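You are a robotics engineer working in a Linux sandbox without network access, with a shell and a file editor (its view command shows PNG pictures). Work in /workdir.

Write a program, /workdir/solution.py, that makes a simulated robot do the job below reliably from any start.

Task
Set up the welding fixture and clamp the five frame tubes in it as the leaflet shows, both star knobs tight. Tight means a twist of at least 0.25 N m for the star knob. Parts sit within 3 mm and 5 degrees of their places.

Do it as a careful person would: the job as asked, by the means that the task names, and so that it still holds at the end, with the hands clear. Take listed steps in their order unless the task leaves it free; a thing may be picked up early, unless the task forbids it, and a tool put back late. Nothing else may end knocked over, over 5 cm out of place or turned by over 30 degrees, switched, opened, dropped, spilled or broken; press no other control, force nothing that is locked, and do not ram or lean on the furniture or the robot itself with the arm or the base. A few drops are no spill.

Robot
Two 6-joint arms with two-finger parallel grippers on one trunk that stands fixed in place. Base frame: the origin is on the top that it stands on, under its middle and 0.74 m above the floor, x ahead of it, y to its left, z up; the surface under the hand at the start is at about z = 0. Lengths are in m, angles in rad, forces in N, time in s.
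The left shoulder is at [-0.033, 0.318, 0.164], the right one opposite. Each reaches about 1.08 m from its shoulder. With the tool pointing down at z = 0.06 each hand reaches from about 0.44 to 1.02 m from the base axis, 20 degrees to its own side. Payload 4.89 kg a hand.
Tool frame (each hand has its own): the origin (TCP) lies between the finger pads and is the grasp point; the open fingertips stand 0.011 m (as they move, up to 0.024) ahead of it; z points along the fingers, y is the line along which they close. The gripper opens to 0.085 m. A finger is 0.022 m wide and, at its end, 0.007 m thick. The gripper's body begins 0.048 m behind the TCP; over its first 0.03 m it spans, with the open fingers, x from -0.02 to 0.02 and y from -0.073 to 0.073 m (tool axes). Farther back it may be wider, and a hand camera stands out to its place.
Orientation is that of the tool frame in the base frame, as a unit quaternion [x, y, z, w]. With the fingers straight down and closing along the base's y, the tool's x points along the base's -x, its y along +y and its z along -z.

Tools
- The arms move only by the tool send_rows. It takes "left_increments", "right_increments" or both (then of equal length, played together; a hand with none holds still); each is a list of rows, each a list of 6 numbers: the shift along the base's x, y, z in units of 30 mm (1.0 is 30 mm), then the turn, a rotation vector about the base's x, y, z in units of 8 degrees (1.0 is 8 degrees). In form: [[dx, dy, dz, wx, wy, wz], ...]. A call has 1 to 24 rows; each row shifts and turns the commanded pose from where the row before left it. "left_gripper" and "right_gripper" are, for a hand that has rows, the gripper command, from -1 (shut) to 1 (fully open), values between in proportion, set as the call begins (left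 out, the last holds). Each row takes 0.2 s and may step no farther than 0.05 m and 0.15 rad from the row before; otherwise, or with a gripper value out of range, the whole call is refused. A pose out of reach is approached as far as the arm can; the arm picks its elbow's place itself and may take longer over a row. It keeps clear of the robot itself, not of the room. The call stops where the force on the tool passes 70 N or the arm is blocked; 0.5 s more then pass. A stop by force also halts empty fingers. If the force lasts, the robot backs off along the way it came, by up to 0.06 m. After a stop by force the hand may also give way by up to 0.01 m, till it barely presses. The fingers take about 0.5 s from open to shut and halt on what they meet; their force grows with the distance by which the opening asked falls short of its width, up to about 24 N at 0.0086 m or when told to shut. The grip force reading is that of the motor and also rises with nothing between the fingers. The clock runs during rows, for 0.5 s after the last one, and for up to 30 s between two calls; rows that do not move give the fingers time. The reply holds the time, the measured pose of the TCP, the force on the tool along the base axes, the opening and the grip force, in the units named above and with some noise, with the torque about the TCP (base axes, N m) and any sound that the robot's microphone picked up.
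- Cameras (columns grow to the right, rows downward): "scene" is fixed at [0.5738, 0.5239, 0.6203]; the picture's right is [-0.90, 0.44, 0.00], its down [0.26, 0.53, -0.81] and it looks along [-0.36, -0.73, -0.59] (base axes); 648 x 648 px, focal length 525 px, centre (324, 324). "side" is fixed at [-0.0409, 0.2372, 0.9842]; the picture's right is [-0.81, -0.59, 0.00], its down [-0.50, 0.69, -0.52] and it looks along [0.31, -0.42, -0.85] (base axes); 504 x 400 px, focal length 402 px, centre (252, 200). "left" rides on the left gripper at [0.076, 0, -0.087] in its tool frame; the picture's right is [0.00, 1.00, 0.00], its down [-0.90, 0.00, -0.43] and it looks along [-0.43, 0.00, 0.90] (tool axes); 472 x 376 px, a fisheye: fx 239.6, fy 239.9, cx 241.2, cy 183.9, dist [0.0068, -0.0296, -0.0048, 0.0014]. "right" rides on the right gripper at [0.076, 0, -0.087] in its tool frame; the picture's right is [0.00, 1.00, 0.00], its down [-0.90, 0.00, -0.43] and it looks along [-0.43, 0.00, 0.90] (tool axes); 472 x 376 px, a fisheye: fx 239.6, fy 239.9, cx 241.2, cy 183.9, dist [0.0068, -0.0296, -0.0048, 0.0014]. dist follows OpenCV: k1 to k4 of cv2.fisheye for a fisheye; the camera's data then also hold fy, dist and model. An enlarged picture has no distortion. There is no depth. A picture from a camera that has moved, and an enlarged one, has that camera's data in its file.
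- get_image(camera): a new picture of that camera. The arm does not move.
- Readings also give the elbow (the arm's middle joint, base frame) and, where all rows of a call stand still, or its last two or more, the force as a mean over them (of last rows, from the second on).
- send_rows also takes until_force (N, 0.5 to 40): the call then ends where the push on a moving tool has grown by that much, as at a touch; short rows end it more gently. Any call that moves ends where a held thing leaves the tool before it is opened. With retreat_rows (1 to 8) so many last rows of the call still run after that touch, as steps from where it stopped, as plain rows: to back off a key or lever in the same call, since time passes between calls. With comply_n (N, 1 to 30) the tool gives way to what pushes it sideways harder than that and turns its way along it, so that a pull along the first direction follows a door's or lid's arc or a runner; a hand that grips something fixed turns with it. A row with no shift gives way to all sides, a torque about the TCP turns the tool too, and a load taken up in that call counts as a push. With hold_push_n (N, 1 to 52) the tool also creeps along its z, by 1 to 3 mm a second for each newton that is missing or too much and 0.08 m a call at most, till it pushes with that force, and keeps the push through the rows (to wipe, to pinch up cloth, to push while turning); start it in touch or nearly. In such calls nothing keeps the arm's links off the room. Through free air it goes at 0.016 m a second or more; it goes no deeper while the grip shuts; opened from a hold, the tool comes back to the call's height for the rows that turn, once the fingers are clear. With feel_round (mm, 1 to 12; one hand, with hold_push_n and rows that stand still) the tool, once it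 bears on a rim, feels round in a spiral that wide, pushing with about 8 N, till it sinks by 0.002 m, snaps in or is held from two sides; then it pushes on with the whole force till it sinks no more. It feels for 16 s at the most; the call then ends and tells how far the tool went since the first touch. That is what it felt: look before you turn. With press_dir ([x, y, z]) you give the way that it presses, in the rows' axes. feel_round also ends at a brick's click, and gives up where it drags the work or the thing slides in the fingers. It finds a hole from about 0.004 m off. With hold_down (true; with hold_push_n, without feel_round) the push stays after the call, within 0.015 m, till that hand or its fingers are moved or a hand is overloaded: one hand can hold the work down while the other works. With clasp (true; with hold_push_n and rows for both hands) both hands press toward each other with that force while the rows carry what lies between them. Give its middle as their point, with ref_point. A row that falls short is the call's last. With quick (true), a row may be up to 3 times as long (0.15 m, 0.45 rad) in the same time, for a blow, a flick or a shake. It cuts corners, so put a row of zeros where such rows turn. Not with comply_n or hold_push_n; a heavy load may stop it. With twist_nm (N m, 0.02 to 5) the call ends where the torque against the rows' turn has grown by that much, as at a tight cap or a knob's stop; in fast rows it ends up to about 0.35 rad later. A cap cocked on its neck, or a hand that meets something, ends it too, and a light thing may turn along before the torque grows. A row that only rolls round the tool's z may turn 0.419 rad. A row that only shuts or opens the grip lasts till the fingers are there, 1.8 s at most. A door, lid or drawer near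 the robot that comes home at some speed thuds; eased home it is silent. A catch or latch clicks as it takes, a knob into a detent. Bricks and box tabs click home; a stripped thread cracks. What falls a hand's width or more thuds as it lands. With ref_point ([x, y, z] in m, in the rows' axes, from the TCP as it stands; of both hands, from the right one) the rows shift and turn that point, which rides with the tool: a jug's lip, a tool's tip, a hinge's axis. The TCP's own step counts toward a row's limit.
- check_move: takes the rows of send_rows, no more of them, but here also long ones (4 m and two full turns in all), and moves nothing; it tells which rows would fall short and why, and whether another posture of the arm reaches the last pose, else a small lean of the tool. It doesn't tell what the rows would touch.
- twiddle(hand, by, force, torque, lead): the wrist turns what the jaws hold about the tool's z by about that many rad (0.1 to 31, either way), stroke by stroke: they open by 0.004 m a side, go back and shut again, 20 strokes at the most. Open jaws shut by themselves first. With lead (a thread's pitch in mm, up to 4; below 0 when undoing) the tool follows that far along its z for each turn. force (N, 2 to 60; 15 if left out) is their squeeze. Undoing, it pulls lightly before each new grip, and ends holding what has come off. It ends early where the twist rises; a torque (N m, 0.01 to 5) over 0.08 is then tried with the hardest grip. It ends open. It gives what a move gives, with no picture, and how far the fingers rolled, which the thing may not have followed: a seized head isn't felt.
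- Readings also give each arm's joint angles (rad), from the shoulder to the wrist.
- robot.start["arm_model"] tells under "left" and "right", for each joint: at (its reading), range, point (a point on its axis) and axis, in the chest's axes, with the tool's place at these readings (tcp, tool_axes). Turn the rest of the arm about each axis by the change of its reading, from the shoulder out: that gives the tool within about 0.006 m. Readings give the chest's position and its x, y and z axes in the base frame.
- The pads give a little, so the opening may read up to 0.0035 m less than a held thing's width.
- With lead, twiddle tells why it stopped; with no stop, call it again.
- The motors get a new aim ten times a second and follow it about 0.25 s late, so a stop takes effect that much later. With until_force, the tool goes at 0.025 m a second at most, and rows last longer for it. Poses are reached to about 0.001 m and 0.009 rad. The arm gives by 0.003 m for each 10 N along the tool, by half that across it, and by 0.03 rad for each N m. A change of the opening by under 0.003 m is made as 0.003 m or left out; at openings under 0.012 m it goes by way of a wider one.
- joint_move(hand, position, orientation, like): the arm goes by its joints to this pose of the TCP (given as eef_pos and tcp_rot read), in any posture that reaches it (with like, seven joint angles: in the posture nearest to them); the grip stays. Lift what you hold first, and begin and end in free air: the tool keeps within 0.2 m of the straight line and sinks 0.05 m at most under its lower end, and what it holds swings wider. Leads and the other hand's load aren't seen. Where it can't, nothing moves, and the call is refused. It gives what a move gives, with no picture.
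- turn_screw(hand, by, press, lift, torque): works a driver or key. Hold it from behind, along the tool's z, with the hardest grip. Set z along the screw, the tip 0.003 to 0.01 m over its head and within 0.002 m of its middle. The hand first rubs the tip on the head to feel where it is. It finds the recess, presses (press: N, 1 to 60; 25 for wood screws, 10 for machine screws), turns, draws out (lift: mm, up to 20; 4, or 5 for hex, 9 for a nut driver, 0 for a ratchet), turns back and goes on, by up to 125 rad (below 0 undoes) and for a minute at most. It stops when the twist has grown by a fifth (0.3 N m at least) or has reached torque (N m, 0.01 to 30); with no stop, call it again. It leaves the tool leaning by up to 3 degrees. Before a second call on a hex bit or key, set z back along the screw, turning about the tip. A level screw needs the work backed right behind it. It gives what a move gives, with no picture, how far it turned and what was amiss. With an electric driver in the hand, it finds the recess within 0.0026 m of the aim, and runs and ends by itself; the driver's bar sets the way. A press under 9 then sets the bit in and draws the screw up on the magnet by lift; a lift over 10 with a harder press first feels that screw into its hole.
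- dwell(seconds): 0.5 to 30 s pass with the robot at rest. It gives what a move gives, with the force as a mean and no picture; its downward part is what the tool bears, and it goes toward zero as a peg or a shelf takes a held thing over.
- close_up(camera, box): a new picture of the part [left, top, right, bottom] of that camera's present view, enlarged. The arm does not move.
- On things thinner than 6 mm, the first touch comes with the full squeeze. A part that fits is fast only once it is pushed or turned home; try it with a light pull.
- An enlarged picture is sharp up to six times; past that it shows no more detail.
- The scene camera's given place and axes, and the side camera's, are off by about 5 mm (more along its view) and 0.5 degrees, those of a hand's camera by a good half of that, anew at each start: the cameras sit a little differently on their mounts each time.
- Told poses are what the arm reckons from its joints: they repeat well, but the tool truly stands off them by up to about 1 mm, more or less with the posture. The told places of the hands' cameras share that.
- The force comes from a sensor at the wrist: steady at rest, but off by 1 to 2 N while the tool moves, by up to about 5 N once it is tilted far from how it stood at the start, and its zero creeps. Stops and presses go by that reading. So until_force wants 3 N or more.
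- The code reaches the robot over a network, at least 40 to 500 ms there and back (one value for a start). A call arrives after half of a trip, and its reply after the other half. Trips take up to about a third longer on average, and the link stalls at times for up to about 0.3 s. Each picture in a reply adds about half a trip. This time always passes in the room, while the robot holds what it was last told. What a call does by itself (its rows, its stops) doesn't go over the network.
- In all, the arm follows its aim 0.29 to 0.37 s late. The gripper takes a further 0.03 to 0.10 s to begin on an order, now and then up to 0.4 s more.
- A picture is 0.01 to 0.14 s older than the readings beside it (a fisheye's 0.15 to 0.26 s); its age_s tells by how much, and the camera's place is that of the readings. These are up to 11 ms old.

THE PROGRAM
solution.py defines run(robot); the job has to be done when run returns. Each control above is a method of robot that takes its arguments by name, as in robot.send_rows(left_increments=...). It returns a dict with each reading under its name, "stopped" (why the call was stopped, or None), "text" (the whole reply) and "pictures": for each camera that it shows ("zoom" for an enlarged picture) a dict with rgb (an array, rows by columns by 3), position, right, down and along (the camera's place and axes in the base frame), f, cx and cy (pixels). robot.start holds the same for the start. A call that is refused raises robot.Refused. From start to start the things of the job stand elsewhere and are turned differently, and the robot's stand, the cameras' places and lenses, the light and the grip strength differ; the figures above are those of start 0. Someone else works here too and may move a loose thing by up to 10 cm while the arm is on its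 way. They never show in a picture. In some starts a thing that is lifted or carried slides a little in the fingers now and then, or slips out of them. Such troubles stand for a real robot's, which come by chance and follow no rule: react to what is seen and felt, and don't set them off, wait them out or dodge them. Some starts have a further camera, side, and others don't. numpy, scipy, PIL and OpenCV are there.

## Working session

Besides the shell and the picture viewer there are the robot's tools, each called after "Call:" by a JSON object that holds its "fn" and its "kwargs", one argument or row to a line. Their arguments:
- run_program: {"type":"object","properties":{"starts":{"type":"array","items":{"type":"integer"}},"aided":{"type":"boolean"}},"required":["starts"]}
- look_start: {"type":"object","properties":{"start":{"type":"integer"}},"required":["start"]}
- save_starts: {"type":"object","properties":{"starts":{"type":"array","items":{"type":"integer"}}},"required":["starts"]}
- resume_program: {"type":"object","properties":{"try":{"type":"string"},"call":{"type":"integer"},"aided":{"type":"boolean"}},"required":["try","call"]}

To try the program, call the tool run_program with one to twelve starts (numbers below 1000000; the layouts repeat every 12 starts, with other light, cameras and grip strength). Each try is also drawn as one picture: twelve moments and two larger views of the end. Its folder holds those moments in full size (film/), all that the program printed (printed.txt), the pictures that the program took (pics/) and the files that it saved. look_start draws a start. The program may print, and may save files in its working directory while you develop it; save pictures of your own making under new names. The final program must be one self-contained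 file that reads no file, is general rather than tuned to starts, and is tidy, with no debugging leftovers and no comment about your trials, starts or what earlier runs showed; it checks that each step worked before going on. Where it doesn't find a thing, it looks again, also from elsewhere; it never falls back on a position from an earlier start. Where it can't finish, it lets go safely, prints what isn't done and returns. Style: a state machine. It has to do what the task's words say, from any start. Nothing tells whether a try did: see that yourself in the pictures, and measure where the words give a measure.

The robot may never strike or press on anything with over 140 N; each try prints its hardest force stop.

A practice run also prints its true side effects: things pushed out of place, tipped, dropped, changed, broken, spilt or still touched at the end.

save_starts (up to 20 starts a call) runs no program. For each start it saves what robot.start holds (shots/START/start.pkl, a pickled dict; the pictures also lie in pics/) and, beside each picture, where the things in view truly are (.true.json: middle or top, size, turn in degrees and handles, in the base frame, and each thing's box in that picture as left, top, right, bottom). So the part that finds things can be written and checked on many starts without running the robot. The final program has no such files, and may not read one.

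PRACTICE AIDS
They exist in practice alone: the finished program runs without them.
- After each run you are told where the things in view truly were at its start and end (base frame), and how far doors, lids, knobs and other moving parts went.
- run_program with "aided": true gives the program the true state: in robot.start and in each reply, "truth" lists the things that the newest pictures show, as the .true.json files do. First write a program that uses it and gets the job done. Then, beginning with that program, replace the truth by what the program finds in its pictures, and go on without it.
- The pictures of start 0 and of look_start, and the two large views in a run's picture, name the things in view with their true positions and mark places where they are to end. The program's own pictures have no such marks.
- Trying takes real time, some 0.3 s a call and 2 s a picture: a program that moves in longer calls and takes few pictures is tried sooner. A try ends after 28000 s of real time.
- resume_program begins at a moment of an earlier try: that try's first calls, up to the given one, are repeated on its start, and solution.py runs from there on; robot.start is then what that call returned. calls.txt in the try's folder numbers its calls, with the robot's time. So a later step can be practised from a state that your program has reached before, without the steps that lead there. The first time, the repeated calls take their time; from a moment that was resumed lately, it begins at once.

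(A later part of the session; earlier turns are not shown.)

```bash
cd /workdir; cat src/80_seating.py src/90_job.py
```

```text
# ------------------------------------------------------------------ seating a part by touch

SEATED = 0.0035                 # a part that stops this close above its place is in
TIGHT = 0.25                    # N m
TIGHTEN_TO = 0.45


def height_over(hand, target):
    """How far the middle of the held part is above that of its target."""
    middle = hand.held.kind.middle
    return apply(hand.load, middle)[2] - apply(target, middle)[2]


def come_down(hand, pose):
    """Line the held part up over a pose and lower it there, where nothing should be in its way."""
    over_it = shifted(pose, Z * max(height_over(hand, pose), 0))
    if hand.lower(over_it, 10) or hand.lower(pose, 8):
        raise Trouble(f"the {hand.held.kind.name} met something {1000 * height_over(hand, pose):.0f} mm too early")


def check_depth(hand, target):
    if height_over(hand, target) > SEATED:
        raise Trouble(f"the {hand.held.kind.name} stopped {1000 * height_over(hand, target):.0f} mm above its place")


def set_down(hand, target):
    """Stand the held part on the bench."""
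    come_down(hand, shifted(target, Z * 0.02))
    hand.lower(shifted(target, -Z * 0.008), 3.5, step=0.0015)


def push_home(hand, target):
    """Bring pegs into their holes, or a bore down its stud."""
    come_down(hand, shifted(target, Z * (hand.held.kind.entry + 0.013)))
    hand.lower(shifted(target, -Z * 0.003), 8, step=0.002)
    if height_over(hand, target) > SEATED:
        hand.follow([hand.aim] * 4, hold_push_n=14, feel_round=4, press_dir=[0, 0, -1])
        hand.check_hold()
    check_depth(hand, target)


def lay_tube(hand, target, outward, way):
    """Lay a tube between its stops, which leave it hardly any play.

    One end goes down first and feels for its stop, then the other end follows,
    and last the tube is pushed outward against the corner blocks.
    """
    half = hand.held.kind.body[0].half[2]
    along = way * target[:3, 2]
    inside = shifted(target, -0.003 * outward)
    raised = shifted(inside, Z * 0.013)
    pivot = raised[:3, 3] + along * half - Z * 0.003
    tilted = turn_about(pivot, np.cross(Z, along) * 0.01 / half) @ raised
    come_down(hand, shifted(tilted, -along * (0.003 + 0.03 * half)))
    for force in (4, 8):
        if not hand.lower(shifted(tilted, along * 0.02), force, step=0.001):
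            raise Trouble("the tube's end did not find its stop")
        found = along * ((hand.load[:3, 3] - tilted[:3, 3]) @ along)
        if found @ along > -0.0015:
            break
    hand.lower(shifted(raised, found), 10, step=0.002)
    hand.lower(shifted(inside, found + Z * 0.002), 10, step=0.002)
    check_depth(hand, shifted(target, Z * 0.002))
    if outward.any():
        if not hand.lower(shifted(target, found + Z * 0.002 + 0.005 * outward), 6, step=0.001):
            raise Trouble("the tube's side did not find the corner blocks")
    hand.lower(shifted(hand.aim @ hand.held.pose, -Z * 0.005), 8, step=0.001)
    check_depth(hand, target)


def start_thread(hand, target):
    """Set a knob on its stud and turn it on until a light pull shows that it has caught."""
    on_top = shifted(target, Z * KNOB.entry)
    come_down(hand, shifted(on_top, Z * 0.005))
    if not hand.lower(shifted(on_top, -Z * 0.004), 4, step=0.001):
        raise Trouble("the knob did not find its stud")
    poses = np.array([turn_about(target[:3, 3], -Z * 0.14 * k) @ hand.aim for k in range(1, 41)])
    q, allowed = hand.arm.solve(poses)
    allowed &= np.r_[True, np.abs(np.diff(q[:, 5])) < 1]
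    poses = poses[:np.argmin(np.r_[allowed, False])]
    for part in (poses[:20], poses[20:]):
        if len(part):
            hand.follow(shifted(part, Z * (hand.aim[2, 3] - part[0, 2, 3])), hold_push_n=5, press_dir=[0, 0, -1])
    hand.check_hold()
    if not hand.lower(shifted(hand.load, Z * 0.004), 4, step=0.001):
        raise Trouble("the knob's thread did not catch")


# ------------------------------------------------------------------ the job

MOST_TROUBLES = 40
MOST_SURVEYS = 4
CALIBRATION_VIEWS = ((-0.03, -0.13, DOWN, 0.0), (0.05, -0.13, leaning(1.57, 0.3), 1.57), (0, 0, leaning(0, 0.5), 0.0),
                     (0.05, 0.13, DOWN, -1.57), (-0.03, 0.13, leaning(-1.57, 0.3), -2.8))


def patch(x, y, z, radius):
    """Points spread over a level square."""
    span = np.linspace(-radius, radius, 5)
    return np.array([(x + a, y + b, z) for a in span for b in span])


def outer_points(kind, pose):
    """The points of a part that a look from above should see."""
    points = apply(pose, kind.skin)
    return points[points[:, 2] > np.median(points[:, 2]) - 0.001]


def misplacement(kind, pose, place):
    """How far and by what angle a part is off a place."""
    shift = length(apply(pose, kind.middle) - apply(place, kind.middle))
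    if kind in (PIN, WASHER, KNOB):
        lean = angle(pose[:3, 2], place[:3, 2])
        return shift, min(lean, np.pi - lean) if kind is WASHER else lean
    return shift, min(length(difference(pose, place @ like)[1]) for like in kind.alike)


class Job:
    """A state machine: each state is a method that acts, checks, and returns the next state."""

    def __init__(self, robot):
        self.robot, self.work = robot, Workplace(robot)
        self.planner = Planner(self.work)
        self.places = leaflet_places()
        self.plan = None                # the transfer under way
        self.views = []                 # close views of its part
        self.seen = None                # that part's pose as the hand last saw it
        self.lost = None                # (kind, spot) of a part that is not where it was
        self.troubles = self.surveys = self.attempts = 0

    def run(self):
        state = self.find_fixture
        while state:
            state = self.step(state)

    def step(self, state):
        try:
            return state()
        except (Trouble, self.robot.Refused) as trouble:
            print(f"{state.__name__}: {trouble}")
            self.troubles += 1
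            if state == self.finish:
                return self.report
            return self.recover if self.troubles < MOST_TROUBLES else self.finish

    # ---- getting to know the bench

    def find_fixture(self):
        work = self.work
        for height, hand in itertools.product((0.42, 0.52), work.hands):
            for y in np.array([-0.45, -0.2, 0.05, -0.7]) * hand.arm.mirror[1]:
                work.call_on(hand)
                work.travel(hand, tool_down((0.38, y, height)))
                plate, share = find_plate(work.snap(hand, patch(0.42, y, 0, 0.3)))
                if share > 0.8:
                    work.plate = plate
                    work.choose_parking()
                    return self.calibrate
        print("The fixture plate was not found.")
        return self.finish

    def calibrate(self):
        """Each hand measures the plate and its own camera's mount."""
        work = self.work
        for hand in [hand for hand in work.hands if hand.plate is None]:
            views = [work.look(apply(work.plate, HOLES[length(HOLES - (x, y, 0)) < 0.11] + 0.002 * Z), 0.22, hand,
                               margin=0.02, sight=sight, yaw=yaw) for x, y, sight, yaw in CALIBRATION_VIEWS]
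            views = [view for view in views if view]
            if len(views) > 1:
                plate, misfit = calibrate(hand.camera, views, work.plate, Solids(work.furniture()))
                if misfit > 0.0005:
                    raise Trouble("the plate's holes do not fit the pictures")
                hand.plate = plate
                work.plate = turn(Z * difference(np.eye(4), plate)[1][2], (*plate[:2, 3], PLATE_TOP))
        ready = [hand for hand in work.hands if hand.plate is not None]
        if not ready:
            raise Trouble("no hand can get a good look at the plate")
        for hand in work.hands:
            if hand.plate is None:
                hand.plate, hand.camera.grey = work.plate, ready[0].camera.grey
        return self.survey

    def survey(self):
        """Look the whole bench over, each time from another side, for the parts that are not known."""
        work, views = self.work, []
        sight = leaning(2.1 * self.surveys, 0.35) if self.surveys else DOWN
        self.surveys += 1
        standing = Solids(surroundings(work.plate) + mast())
        for row, y in enumerate(np.linspace(0.5, -0.5, 6)):
            for x in (-0.28, -0.05, 0.2)[::1 if row % 2 else -1]:
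                points = apply(work.plate, patch(x, y, -0.02, 0.11))
                points = points[standing.distance(points) > 0]
                if len(points) > 3:
                    points[:, 2] = ground(work.plate, points) + 0.02
                    views.append(work.look(points, 0.36, margin=0.08, sight=sight))
        views = [view for view in views if view]
        corners = apply(work.plate, [(x, y, 0) for x in BENCH[0] for y in BENCH[1]])
        self.take_stock(views, Chart(corners.min(0)[:2], corners.max(0)[:2], work.plate), KINDS)
        return self.choose

    def take_stock(self, views, chart, kinds):
        """Forget loose parts that are gone from their spots, and find those that are missing."""
        work = self.work
        for part in [part for part in work.parts if part.place is None]:
            near, solids = showing(views, part.kind, part.pose), Solids(work.things(but=part))
            in_sight = any(view.sees(outer_points(part.kind, part.pose), solids).all() for view in near)
            if in_sight and refined(part.kind, part.pose, near, solids).score < FOUND:
                work.parts.remove(part)
        for kind in kinds:
            missing = kind.count - sum(part.kind is kind for part in work.parts)
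            if missing:
                work.parts += find_parts(kind, missing, views, chart, work.plate, work.things())

    def search(self):
        """Look round the spot where a part went missing."""
        work, (kind, spot) = self.work, self.lost
        points = patch(spot[0], spot[1], 0, 0.09)
        points[:, 2] = ground(work.plate, points) + 0.03
        views = [work.look(points, 0.3 + kind.size / 2, margin=0.08 + kind.size / 2, sight=sight)
                 for sight in (DOWN, leaning(1.2, 0.4), leaning(-1.2, 0.4))]
        reach = 0.22 + kind.size
        self.take_stock([view for view in views if view], Chart(spot[:2] - reach, spot[:2] + reach, work.plate), KINDS)
        found = sum(part.kind is kind for part in work.parts) == kind.count
        return self.choose if found or self.surveys >= MOST_SURVEYS else self.survey

    # ---- one transfer

    def open_places(self):
        """The places that the leaflet's present step still has to fill."""
        waiting = [place for place in self.places if not place.done]
        return [place for place in waiting if place.step == waiting[0].step]

    def wanted(self, part):
        return [place for place in self.open_places() if place.kind is part.kind and place.part is None]

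    def choose(self):
        """Decide what comes next. Whatever lies astray on the plate is cleared first."""
        work, places = self.work, self.open_places()
        self.plan, self.attempts = None, 0
        if not places:
            return self.finish
        if any(place.part for place in places):
            return self.tighten
        loose = [part for part in work.parts if part.place is None]
        astray = [part for part in loose if over(PLATE, work.plate, part.middle)]
        parts = astray[:1] or [part for part in loose if part.kind is places[0].kind]
        self.plan = parts and self.planner.best(parts, self.wanted(parts[0]), work.hands)
        if self.plan:
            return self.inspect
        if self.surveys < MOST_SURVEYS:
            return self.survey
        print(f"No {places[0].kind.name} was found within reach.")
        return self.finish

    def inspect(self):
        """Look at the part closely, for it may have been moved, and plan anew with what is seen."""
        work, hand, part = self.work, self.plan.hand, self.plan.part
        kind, pick = part.kind, self.plan.pick.pose
        with work.without(part):
            things = work.things()
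        view = work.look(outer_points(kind, part.pose), 0.2 + kind.size, hand, margin=0.08,
                         sight=leaning(np.arctan2(pick[1, 1], pick[0, 1]), 0.3), yaw=np.arctan2(-pick[1, 0], -pick[0, 0]))
        if view is None:
            raise Trouble(f"the {hand.name} hand cannot get a look at the {kind.name}")
        options = [refined(kind, part.pose, [view], Solids(things))]
        if options[0].score < 0.6:
            options[0].score += 0.1
            reach = 0.13 + kind.size
            chart = Chart(part.middle[:2] - reach, part.middle[:2] + reach, work.plate)
            options += candidates(kind, 1, [view], chart, work.plate, things, False)
        found = best_of(options, 1, work.furniture())
        if not found:
            work.parts.remove(part)
            self.plan, self.lost = None, (kind, part.middle)
            return self.search
        moved = misplacement(kind, found[0].pose, part.pose)[0] > 0.01
        part.pose, self.views = found[0].pose, [view]
        plan = self.planner.plan(hand, part, [self.plan.goal])
        if moved or plan is None or plan.cost > self.plan.cost + 3:
            part.failures += 1
            if part.failures > 8:
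                raise Trouble(f"the {kind.name} cannot be pinned down")
            return self.choose
        self.plan = plan
        return self.approach

    def approach(self):
        """Hover over the part and measure it once more from there."""
        work, plan = self.work, self.plan
        hand, part, kind = plan.hand, plan.part, plan.part.kind
        hand.grip(plan.pick.opening)
        work.travel(hand, plan.pick.hover)
        points = outer_points(kind, part.pose)
        points = points[length(points - plan.pick.pose[:3, 3]) < 0.09]
        view = work.snap(hand, np.vstack([points + 0.02 * way for way in (X, Y, -X, -Y)]))
        solids = Solids(work.things(but=part))
        self.seen = fit(kind, part.pose, self.views + [view], solids, NEARLY_LYING, reaches=(0.004, 0.002, 0.001))
        if score(kind, self.seen, [view], solids) < FOUND - 0.1:
            part.failures += 1
            if part.failures % 3 == 0:
                raise Trouble(f"the {kind.name} does not show where it should be")
            return self.inspect
        return self.grasp

    def grasp(self):
        work, plan = self.work, self.plan
        hand, part = plan.hand, plan.part
        target = self.seen @ plan.grip
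        above_it = shifted(target, 0.028 * unit(Z - target[2, 1] * target[:3, 1]))
        hand.line(shifted(above_it, Z * (plan.pick.lift - 0.028)))
        if hand.line(above_it, until_force=6) or hand.line(target, step=0.003, until_force=5):
            short = hand.pose[2, 3] - target[2, 3]
            if short > 0.003:
                raise Trouble(f"the fingers met something {1000 * short:.0f} mm above the {part.kind.name}")
            hand.line(shifted(hand.aim, Z * 0.0012))
        hand.grip(0)
        if abs(hand.width - plan.width) > 0.005:
            raise Trouble(f"the fingers shut to {1000 * hand.width:.0f} mm on the {part.kind.name}")
        work.parts.remove(part)
        part.pose = inverse(shifted(target, Z * (hand.pose[2, 3] - target[2, 3]))) @ self.seen
        hand.held, hand.held_width = part, hand.width
        if hand.lower(shifted(hand.aim @ part.pose, Z * plan.pick.lift), 25, step=0.01):
            raise Trouble(f"the {part.kind.name} is stuck")
        return self.carry

    def carry(self):
        self.work.travel(self.plan.hand, self.plan.drop.hover)
        self.plan.hand.check_hold()
        return self.gauge

    def gauge(self):
        """Measure how the part sits in the fingers, where it may have slid."""
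        work, plan = self.work, self.plan
        hand, part, kind = plan.hand, plan.part, plan.part.kind
        points = apply(hand.load, kind.skin)
        points = points[length(points - hand.pose[:3, 3]) < 0.1]
        view = work.snap(hand, np.vstack([points + 0.012 * way for way in (X, Y, -X, -Y)]))
        hand.check_hold()
        held = fit_held(kind, hand.load, view)
        if held.score > FOUND - 0.1:
            part.pose = inverse(view.tool) @ held.pose
        tool = work.plate @ plan.target @ inverse(part.pose)
        slid = length(difference(tool, plan.drop.pose)[0]) > 0.003 or angle(tool[:3, 2], plan.drop.pose[:3, 2]) > 0.06
        if slid:
            self.plan = self.planner.plan(hand, part, [plan.goal], DEAREST if plan.place else np.inf)
            if self.plan is None:
                self.plan = plan
                return self.put_aside
            return self.carry
        return self.seat

    def put_aside(self):
        """Put the held part on the bench to take it afresh."""
        hand, part = self.plan.hand, self.plan.part
        plan = self.planner.relay(part, self.wanted(part), [hand])
        if plan is None:
            raise Trouble(f"there is no spot to put the {part.kind.name} down")
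        self.plan, self.attempts = plan, 0
        return self.carry

    def seat(self):
        plan = self.plan
        hand, kind = plan.hand, plan.part.kind
        target = hand.plate @ plan.target
        self.attempts += 1
        if plan.place is None:
            set_down(hand, target)
        elif kind in TUBES:
            outward = hand.plate[:3, :3] @ np.sign(plan.target[:3, 3] * (1, 1, 0))
            leans = np.sign(hand.pose[:3, 2] @ target[:3, 2] + 1e-9)
            lay_tube(hand, target, outward, leans * (-1) ** (self.attempts - 1))
        elif kind is KNOB:
            start_thread(hand, target)
        else:
            push_home(hand, target)
        return self.release

    def release(self):
        work, plan = self.work, self.plan
        hand, part = plan.hand, plan.part
        hand.grip(plan.drop.opening)
        hand.held, part.pose = None, work.plate @ plan.target
        work.parts.append(part)
        if plan.place:
            part.place, plan.place.part = plan.place, part
        if plan.place and part.kind is KNOB:
            return self.tighten
        if hand.line(shifted(hand.aim, Z * plan.drop.lift), until_force=15):
            raise Trouble("the hand caught on something as it rose")
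        return self.verify if plan.place else self.choose

    def verify(self):
        """See that the part is in its place."""
        work, plan = self.work, self.plan
        hand, part, kind = plan.hand, plan.part, plan.part.kind
        view = work.look(outer_points(kind, part.pose), 0.17 + kind.size, hand, margin=0.03)
        solids = Solids(work.things(but=part))
        seen = refined(kind, hand.plate @ plan.target, [view], solids)
        shift, turned = misplacement(kind, seen.pose, hand.plate @ plan.target)
        if seen.score < FOUND - 0.1 or shift > 0.0025 or turned > 0.07:
            print(f"{plan.place.label}: not in its place")
            work.parts.remove(part)
            plan.place.part, self.plan, self.lost = None, None, (kind, part.middle)
            return self.search
        plan.place.done = True
        return self.choose

    def tighten(self):
        return self.finish

    # ---- when something goes wrong, and at the end

    def recover(self):
        """Get clear, find out what is in the hand, and take the job up again."""
        work, plan = self.work, self.plan
        for hand in work.hands:
            hand.follow([hand.aim] * 2)
            hand.aim = hand.pose
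            if hand.held and not hand.holds():
                self.lost = hand.held.kind, work.whereabouts(hand.held)
                hand.held = self.plan = None
            if not hand.held and hand.opening == 0:
                hand.grip(hand.width + 0.012)
            work.rise(hand)
        if work.plate is None:
            return self.find_fixture
        if any(hand.plate is None for hand in work.hands):
            return self.calibrate
        if plan and self.plan is None:
            return self.search
        if plan and plan.hand.held:
            self.attempts += not self.attempts
            return self.carry if self.attempts < 3 else self.put_aside
        if plan and plan.part.place is None:
            plan.part.failures += 1
            self.planner.spurned.append((plan.hand, plan.pick.pose))
        return self.choose

    def finish(self):
        for hand in self.work.hands:
            self.work.rise(hand)
            self.work.park(hand)
        return self.report

    def report(self):
        undone = [place.label for place in self.places if not place.done]
        print("Not done: " + "; ".join(undone) if undone else "The fixture is set up and both knobs are tight.")


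def run(robot):
    Job(robot).run()
```

```bash
cd /workdir; cat src/40_sight.py src/50_parts.py
```

```text
# ------------------------------------------------------------------ pictures

PIXEL_MIDDLE = 0.25
GAMMA = 2.2


def told_pose(picture):
    axes = np.array([picture["right"], picture["down"], picture["along"]]).T
    return frame(picture["position"], Rotation.from_matrix(axes).as_matrix())


def above(values, level, softness):
    return special.expit((values - level) / softness).astype(np.float32)


class Camera:
    """A hand's fisheye camera, and what is learnt about it on the way."""

    def __init__(self, name, picture, tool):
        self.name = name
        self.mount = inverse(tool) @ told_pose(picture)
        self.focal, self.centre = picture["f"], np.array([picture["cx"], picture["cy"]])
        self.size = np.array(picture["rgb"].shape[1::-1])
        self.error = np.eye(4)          # the true camera in the frame of the told one
        self.grey = None                # the plate's colour as this camera shows it

    def pixels(self, tool, points):
        local = apply(inverse(tool @ self.mount), points)
        return self.centre + self.focal * unit(local[:, :2]) * angle(local, Z)[:, None]

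    def box(self, tool, points):
        """The square part of the fisheye picture that holds the points."""
        pixels = np.clip(self.pixels(tool, points), 0, self.size)
        low, high = pixels.min(0), pixels.max(0)
        side = np.clip(max(high - low), 80, 280)
        corner = np.clip((low + high - side) / 2, 0, self.size - side)
        return [int(v) for v in (*corner, *corner + side)]


class View:
    """An enlarged, undistorted picture, with the robot as it stood in it."""

    def __init__(self, picture, camera, tool, balls, arms):
        self.rgb, self.camera, self.tool = picture["rgb"], camera, tool
        self.told = told_pose(picture)
        self.focal, self.centre = picture["f"], np.array([picture["cx"], picture["cy"]])
        self.size = np.array(self.rgb.shape[1::-1])
        self.balls = np.c_[apply(tool, balls[:, :3]), balls[:, 3]]
        self.arms = Solids(arms)

    @property
    def pose(self):
        return self.told @ self.camera.error

    @cached_property
    def light(self):
        """The picture in linear light, where a blurred edge stays in its place."""
        return cv2.GaussianBlur((self.rgb.astype(np.float32) / 255) ** GAMMA, (0, 0), 0.7)

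    @cached_property
    def logs(self):
        return np.log(cv2.GaussianBlur(self.rgb.astype(np.float32), (0, 0), 0.8) + 4)

    @cached_property
    def colours(self):
        """For each colour of a part, how much each pixel looks like it."""
        red, green, blue = (self.logs - self.camera.grey).transpose(2, 0, 1)
        a, b = (red - green) / 0.23, (green - blue) / 0.34      # the bench's wood is (1, 1)
        warmth = (a + b) / 2
        reddish, bluish = above(a - np.maximum(b, 0), 2, 0.3), above(-warmth, 0.9, 0.2)
        neutral = above(-np.abs(warmth), -0.5, 0.12)
        dark = above(-green - 0.7 * np.maximum(warmth, 0), -0.1, 0.15) * (1 - reddish) * (1 - bluish)
        return {"red": reddish, "blue": bluish,
                "brass": above(b - a / 2, 1, 0.12),
                "steel": neutral * (above(green, -0.5, 0.15) + above(green, 0.25, 0.12)) / 2,
                "black": dark * (1 + above(-green, 0.3, 0.12)) / 2}

    def project(self, points, pose=None):
        local = apply(inverse(self.pose if pose is None else pose), points)
        return self.centre + self.focal * local[..., :2] / np.maximum(local[..., 2:], 1e-3)

    def scale(self, points):
        """Pixels per metre at the points."""
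        return self.focal / np.maximum(apply(inverse(self.pose), points)[..., 2], 1e-3)

    def sees(self, points, solids, border=3):
        """Which points lie in the picture and are not hidden."""
        pixels, eye = self.project(points), self.pose[:3, 3]
        seen = np.all((pixels > border) & (pixels < self.size - 1 - border), axis=1)
        rays = points[seen] - eye
        free = np.min([solids.first_hit(eye, unit(rays)), self.arms.first_hit(eye, unit(rays)),
                       first_ball_hit(eye, unit(rays), self.balls)], axis=0)
        seen[seen] = free > length(rays) - 0.003
        return seen

    def sample(self, layer, pixels):
        """A layer of the picture at a two-dimensional array of pixels."""
        maps = (pixels - PIXEL_MIDDLE).astype(np.float32)
        return cv2.remap(layer, maps, None, cv2.INTER_LINEAR, borderMode=cv2.BORDER_REPLICATE)

    def edges(self, points, normals, reach, inside):
        """Find an outline near where it is expected.

        It is sought along each point's outward normal in the picture, as a sharp change of
        colour at which the layer `inside` falls off. Returns its pixels and their weights.
        """
        pixels = self.project(points)
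        spans = np.maximum(reach * self.scale(points), 2.5)
        steps = np.linspace(-1.5, 1.5, 49)
        lines = pixels[:, None] + (spans[:, None] * steps)[..., None] * normals[:, None]
        beside = normals[:, None, ::-1] * (1.5, -1.5)
        colour = sum(self.sample(self.light, lines + k * beside) for k in (-1, 0, 1)) / 3
        change = length(ndimage.gaussian_filter1d(colour, 1.0, axis=1, order=1))
        fall = -ndimage.gaussian_filter1d(self.sample(inside, lines), 4.0, axis=1, order=1) * 10
        merit = np.sqrt(change) * (0.1 + np.clip(fall, 0, 1)) * np.exp(-steps ** 2 / 2) * (np.abs(steps) <= 1)
        peaks = (change >= np.roll(change, 1, 1)) & (change >= np.roll(change, -1, 1))
        best = np.argmax(merit * peaks, axis=1).clip(1, len(steps) - 2)
        rows = np.arange(len(points))
        before, peak, after = (change[rows, best + k] for k in (-1, 0, 1))
        fraction = np.clip((after - before) / np.maximum(4 * peak - 2 * before - 2 * after, 1e-9), -0.5, 0.5)
        offsets = spans * np.interp(best + fraction, np.arange(len(steps)), steps)
        contrast = peak / (spans * (steps[1] - steps[0])) / (colour[rows, best].mean(1) + 0.005)
        weights = np.clip(contrast / 0.08, 0, 1) * np.clip(0.3 + fall[rows, best], 0, 1) * peaks[rows, best]
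        return pixels + offsets[:, None] * normals, weights


class Chart:
    """A grid over part of the bench, on which pictures are laid flat."""

    PITCH = 0.002

    def __init__(self, low, high, plate=None):
        xs, ys = (np.arange(a, b, self.PITCH) for a, b in zip(low, high))
        self.xy = np.stack(np.meshgrid(xs, ys, indexing="ij"), axis=-1)
        self.shape = self.xy.shape[:2]
        self.ground = np.zeros(self.shape) if plate is None else ground(plate, self.xy)

    def points(self, height):
        return np.dstack([self.xy, self.ground + height])

    def lay(self, view, layer, height):
        return view.sample(layer, view.project(self.points(height)))

    def seen(self, view, solids, height):
        coarse = self.points(height)[::3, ::3]
        seen = view.sees(coarse.reshape(-1, 3), solids).reshape(coarse.shape[:2])
        seen = ndimage.binary_erosion(seen, border_value=1)
        return seen.repeat(3, 0).repeat(3, 1)[:self.shape[0], :self.shape[1]].astype(np.float32)

    @classmethod
    def stencil(cls, radius):
        """Offsets of the cells round a middle cell."""
        span = np.arange(-int(radius / cls.PITCH), int(radius / cls.PITCH) + 1) * cls.PITCH
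        return np.stack(np.meshgrid(span, span, indexing="ij"), axis=-1)


def correlate(layer, stencil):
    return cv2.filter2D(layer, -1, stencil.astype(np.float32), borderType=cv2.BORDER_CONSTANT)


# ------------------------------------------------------------------ finding the plate


def find_plate(view):
    """The pose that fits the plate's grid of holes best, and the share of holes seen there."""
    below = view.pose[:2, 3]
    chart = Chart(below - 0.5, below + 0.5)
    light = chart.lay(view, view.logs[..., 2], PLATE_TOP)
    spots = ndimage.grey_closing(cv2.GaussianBlur(light, (0, 0), 1.5), 13) - cv2.GaussianBlur(light, (0, 0), 1.5)
    spots = cv2.GaussianBlur(np.clip(spots / 0.4, 0, 1), (0, 0), 1) * chart.seen(view, Solids([]), PLATE_TOP)
    offsets = Chart.stencil(0.24)
    best = (0, None)
    for yaw in np.radians(np.arange(-30, 31, 1.5)):
        stencil = np.zeros(offsets.shape[:2])
        for marks, sign in ((HOLES, 1), (BETWEEN_HOLES, -1)):
            cells = np.rint((apply(turn(Z * yaw), marks)[:, :2] - offsets[0, 0]) / Chart.PITCH).astype(int)
            stencil[cells[:, 0], cells[:, 1]] = sign / len(marks)
        score = correlate(spots, stencil)
        if score.max() > best[0]:
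            best = score.max(), turn(Z * yaw, (*chart.xy.reshape(-1, 2)[score.argmax()], PLATE_TOP))
    return best[1], best[0]


def rims(view, pose, middles, radius, count=16):
    """Points on level circles in a frame, and their outward normals in the picture."""
    t = np.arange(count) * 2 * np.pi / count
    spokes = np.c_[np.cos(t), np.sin(t), 0 * t]
    points = (np.reshape(middles, (-1, 1, 3)) + radius * spokes).reshape(-1, 3)
    ahead = points + 1e-4 * np.tile(np.cross(Z, spokes), (len(points) // count, 1))
    tangents = unit(view.project(apply(pose, ahead)) - view.project(apply(pose, points)))
    return points, tangents[:, ::-1] * (-1, 1)


def nudged(pose, x):
    return pose @ turn(x[3:6], x[:3])


def calibrate(camera, views, plate, solids):
    """Fit the camera's mount and the plate's pose to the rims of the holes.

    Sets the camera's error and grey. Returns the plate's pose and the typical misfit.
    """
    for reach in (0.007, 0.005, 0.003, 0.0015, 0.001):
        found = []
        for view in views:
            points, normals = rims(view, plate, HOLES, HOLE_RADIUS)
            seen = view.sees(apply(plate, points), solids, border=12)
            if seen.any():
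                points, normals = points[seen], normals[seen]
                pixels, weights = view.edges(apply(plate, points), normals, reach, -view.logs[..., 2])
                found.append((view, points, normals, pixels, weights / view.scale(apply(plate, points))))

        def misfit(x):
            rows = [weights * np.sum(normals * (view.project(apply(nudged(plate, x[6:]), points),
                                                             nudged(view.pose, x)) - pixels), axis=1)
                    for view, points, normals, pixels, weights in found]
            mount, lie = difference(np.eye(4), nudged(camera.error, x)), nudged(plate, x[6:])
            return 1000 * np.concatenate([*rows, mount[0] * 0.1, mount[1] * 0.02, lie[2, :2] * 0.05,
                                          [(lie[2, 3] - PLATE_TOP) * 0.1]])

        fit = optimize.least_squares(misfit, np.zeros(12), loss="soft_l1", f_scale=250 * reach, x_scale=0.001)
        camera.error, plate = nudged(camera.error, fit.x), nudged(plate, fit.x[6:])
    bare = apply(plate, BETWEEN_HOLES)
    camera.grey = np.median(np.vstack(
        [view.sample(view.logs, view.project(bare)[None])[0, view.sees(bare, solids)] for view in views]), axis=0)
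    return plate, np.median(np.abs(fit.fun)) / 1000


# ------------------------------------------------------------------ finding the parts

FOUND = 0.35                    # the least score of an outline that counts as a part
# How far a pose may be off: three shifts and three turns.
LYING = np.array([0.02, 0.02, 0, 0, 0, 0.5])
NEARLY_LYING = np.array([0.02, 0.02, 0.002, 0.02, 0.02, 0.5])
ANYHOW = np.array([0.02, 0.02, 0.02, 0.3, 0.3, 0.5])
IN_THE_PADS = np.array([0.01, 0.0002, 0.005, 0.002, 0.1, 0.002])


def outline(view, kind, pose):
    """Points of a part, in its frame, that make its outline in a view, and their normals."""
    pieces, spacing = [], np.clip(8 / view.scale(pose[:3, 3]), 0.002, 0.004)
    for corners in kind.coloured(pose[2, :3]):
        pixels = view.project(apply(pose, corners))
        order = cv2.convexHull(pixels.astype(np.float32), returnPoints=False).ravel()
        sides = np.roll(pixels[order], -1, axis=0) - pixels[order]
        pieces.append((corners[order], pixels[order], unit(sides)[:, ::-1] * (1, -1)))
    all_points, all_normals = [], []
    for corners, pixels, normals in pieces:
        sides = np.roll(corners, -1, axis=0) - corners
        ends = np.cumsum(length(sides))
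        stations = np.arange(spacing / 2, ends[-1], spacing)
        k = np.searchsorted(ends, stations)
        points = corners[k] + sides[k] - unit(sides[k]) * (ends[k] - stations)[:, None]
        outside = view.project(apply(pose, points)) + normals[k] * 0.001 * view.scale(pose[:3, 3])
        free = np.all([np.max(outside @ n.T - np.sum(p * n, axis=1), axis=1) > 0 for _, p, n in pieces], axis=0)
        all_points.append(points[free])
        all_normals.append(normals[k][free])
    if kind.bore and abs(pose[2, 2]) > 0.7:
        side = np.sign(pose[2, 2])
        points, normals = rims(view, pose, Z * side * kind.body[0].half[2], kind.bore)
        all_points.append(points)
        all_normals.append(-side * normals)
    return np.vstack(all_points), np.vstack(all_normals)


def visible_outline(view, kind, pose, solids):
    points, normals = outline(view, kind, pose)
    seen = view.sees(apply(pose, points), solids, border=6)
    return points[seen], normals[seen]


def showing(views, kind, pose):
    """The views that may hold something of a part."""
    middle = apply(pose, kind.middle)
    return [view for view in views if np.all(
        np.abs(view.project(middle) - view.size / 2) < view.size / 2 + kind.size * view.scale(middle))]


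def score(kind, pose, views, solids):
    """How well the part's colour ends at its outline: on the whole, and on its worst side."""
    steps, sides, agreement = [], [], []
    for view in views:
        for point, normal, shown in kind.marks:
            point = apply(pose, point[None])
            if angle(pose[:3, :3] @ normal, view.pose[:3, 3] - point[0]) < 0.8 and view.sees(point, solids)[0]:
                agreement.append(1 - abs(view.sample(view.colours[kind.colour], view.project(point)[None])[0, 0] - shown))
        points, normals = visible_outline(view, kind, pose, solids)
        if len(points):
            points = apply(pose, points)
            across = normals * np.maximum(0.0025 * view.scale(points), 2)[:, None]
            pixels = view.project(points)
            inner, outer = view.sample(view.colours[kind.colour], np.array([pixels - across, pixels + across]))
            steps.append(inner - outer)
            way = normals @ view.pose[:2, :2].T
            sides.append(np.floor(np.arctan2(way[:, 1], way[:, 0]) * 4 / np.pi))
    if sum(map(len, steps)) < 12:
        return 0.0
    steps, sides = np.concatenate(steps), np.concatenate(sides)
    worst = min(steps[sides == k].mean() for k in set(sides) if np.sum(sides == k) > 1)
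    return float(2 * steps.mean() + worst) / 3 * min(1, 0.5 + 0.7 * np.mean(agreement or [1]))


def fit(kind, pose, views, solids, play, reaches=(0.007, 0.004, 0.002, 0.0012), axes=np.eye(3)):
    """The pose near a given one that best fits the part's outline in the views.

    The play tells how far the given pose may be off, along and about the axes.
    """
    middle, x = apply(pose, kind.middle), np.zeros(6)

    def posed(x):
        return shifted(turn_about(middle, axes @ (x * play)[3:]) @ pose, axes @ (x * play)[:3])

    for reach in reaches:
        found, now = [], posed(x)
        for view in views:
            points, normals = visible_outline(view, kind, now, solids)
            if len(points):
                pixels, weights = view.edges(apply(now, points), normals, reach, view.colours[kind.colour])
                noise = np.hypot(0.5, reach / 4 * view.scale(apply(now, points)))
                found.append((view, points, normals, pixels, weights, noise))

        def misfit(x):
            rows, moved = [x], posed(x)
            for view, points, normals, pixels, weights, noise in found:
                off = np.sum(normals * (view.project(apply(moved, points)) - pixels), axis=1) / noise
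                rows.append(0.5 * weights * off / (1 + off ** 2) ** 0.3)
            return np.concatenate(rows)

        x = optimize.least_squares(misfit, x, method="lm", ftol=1e-3).x
    return posed(x)


def fit_held(kind, pose, view):
    """The part in the fingers, which may have slid and turned between the pads."""
    tool, nothing, best = view.tool, Solids([]), None
    for aside, pitch in itertools.product((0, -0.01, 0.01), (0, -0.25, 0.25)):
        start = shifted(turn_about(tool[:3, 3] + 0.012 * tool[:3, 2], pitch * tool[:3, 1]) @ pose, aside * tool[:3, 0])
        found = fit(kind, start, [view], nothing, IN_THE_PADS, (0.005, 0.003, 0.0015, 0.0007), tool[:3, :3])
        part = Part(kind, found, score(kind, found, [view], nothing))
        if best is None or part.score > best.score + 0.08:
            best = part
        if best.score > 0.7:
            break
    return best


def footprints(kind, rest, yaw):
    """Stencils of the part seen from above, and of a band round it."""
    pose = kind.resting(rest, yaw, 0, 0, 0)
    offsets = Chart.stencil(kind.size + 0.014)
    inside = np.zeros(offsets.shape[:2], np.uint8)
    for corners in kind.hulls:
        cells = (apply(pose, corners)[:, 1::-1] - offsets[0, 0]) / Chart.PITCH
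        cv2.fillConvexPoly(inside, cv2.convexHull(np.int32(cells * 16)), 1, shift=4)
    distance = ndimage.distance_transform_edt(inside == 0) * Chart.PITCH
    core, band = ndimage.binary_erosion(inside), (distance > 0.002) & (distance < 0.009)
    return core / core.sum(), band / band.sum()


def proposals(kind, rest, views, chart, solids):
    """Poses at which the views, laid flat at the part's height, show its shape in its colour."""
    lying = kind.resting(rest, 0, 0, 0, 0)
    height = np.mean([apply(lying, c)[:, 2].mean() + 0.002 for c in kind.coloured(lying[2, :3])])
    total, weight = np.zeros((2, *chart.shape), np.float32)
    for view in views:
        seen = chart.seen(view, solids, height)
        total += seen * chart.lay(view, view.colours[kind.colour], height)
        weight += seen
    colour = total / np.maximum(weight, 1)
    upright = abs(rest[2, 2]) > 0.99
    period = kind.period if upright or kind in TUBES else 2 * np.pi
    yaws = np.arange(0, period + 1e-6, min(0.008 / kind.size, 0.25))
    best, best_yaw = np.zeros((2, *chart.shape))
    for yaw in yaws:
        core, band = footprints(kind, rest, yaw)
        match = correlate(colour, core - band)
        best_yaw[match > best] = yaw
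        best = np.maximum(best, match)
    peaks = np.argwhere((best == ndimage.maximum_filter(best, 9)) & (best > 0.2))
    peaks = sorted(map(tuple, peaks), key=lambda cell: -best[cell])
    return [kind.resting(rest, best_yaw[cell], *chart.xy[cell], chart.ground[cell]) for cell in peaks]


def overlaps(part, solids):
    """Whether a part lies well inside other things."""
    core = part.kind.middle + 0.6 * (part.kind.skin - part.kind.middle)
    return np.mean(solids.distance(apply(part.pose, core)) < 0) > 0.15


def refined(kind, pose, views, solids):
    """The part near a pose. It keeps that pose's height and tilt unless the views speak against them."""
    pose = fit(kind, pose, views, solids, LYING)
    parts = [Part(kind, pose, score(kind, pose, views, solids))]
    if len(views) > 1 and 0.1 < parts[0].score < 0.65:
        pose = fit(kind, pose, views, solids, ANYHOW)
        parts.append(Part(kind, pose, score(kind, pose, views, solids) - 0.12))
    return max(parts, key=lambda part: part.score)


def candidates(kind, count, views, chart, plate, things, thorough):
    """Possible parts of a kind on the chart, clear of the known things."""
    solids, found = Solids(things), []

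    def possible(pose):
        above_bench = apply(pose, kind.corners)[:, 2].min() > -0.006
        return above_bench and over(BENCH, plate, pose[:3, 3]) and not overlaps(Part(kind, pose), solids)

    for rest in (kind.rests if thorough else kind.rests[:kind.usual]) + [UPRIGHT] * (kind in PLUGS):
        poses = itertools.islice(filter(possible, proposals(kind, rest, views, chart, solids)), 2 * count + 2)
        found += [refined(kind, pose, showing(views, kind, pose), solids) for pose in poses]
    return found


def best_of(found, count, things):
    """Up to so many of the best candidates, each with room of its own."""
    parts = []
    for part in sorted(found, key=lambda part: -part.score):
        taken = Solids(things + [p for other in parts for p in other.prisms()])
        if part.score > FOUND and len(parts) < count and not overlaps(part, taken):
            parts.append(part)
    return parts


def find_parts(kind, count, views, chart, plate, things):
    """Up to so many loose parts of a kind; rare ways of lying are tried if some are missing."""
    for thorough in (False, True)[:1 + (len(kind.rests) > kind.usual)]:
        parts = best_of(candidates(kind, count, views, chart, plate, things, thorough), count, things)
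        if len(parts) == count and parts[-1].score > FOUND + 0.2:
            break
    return parts
```

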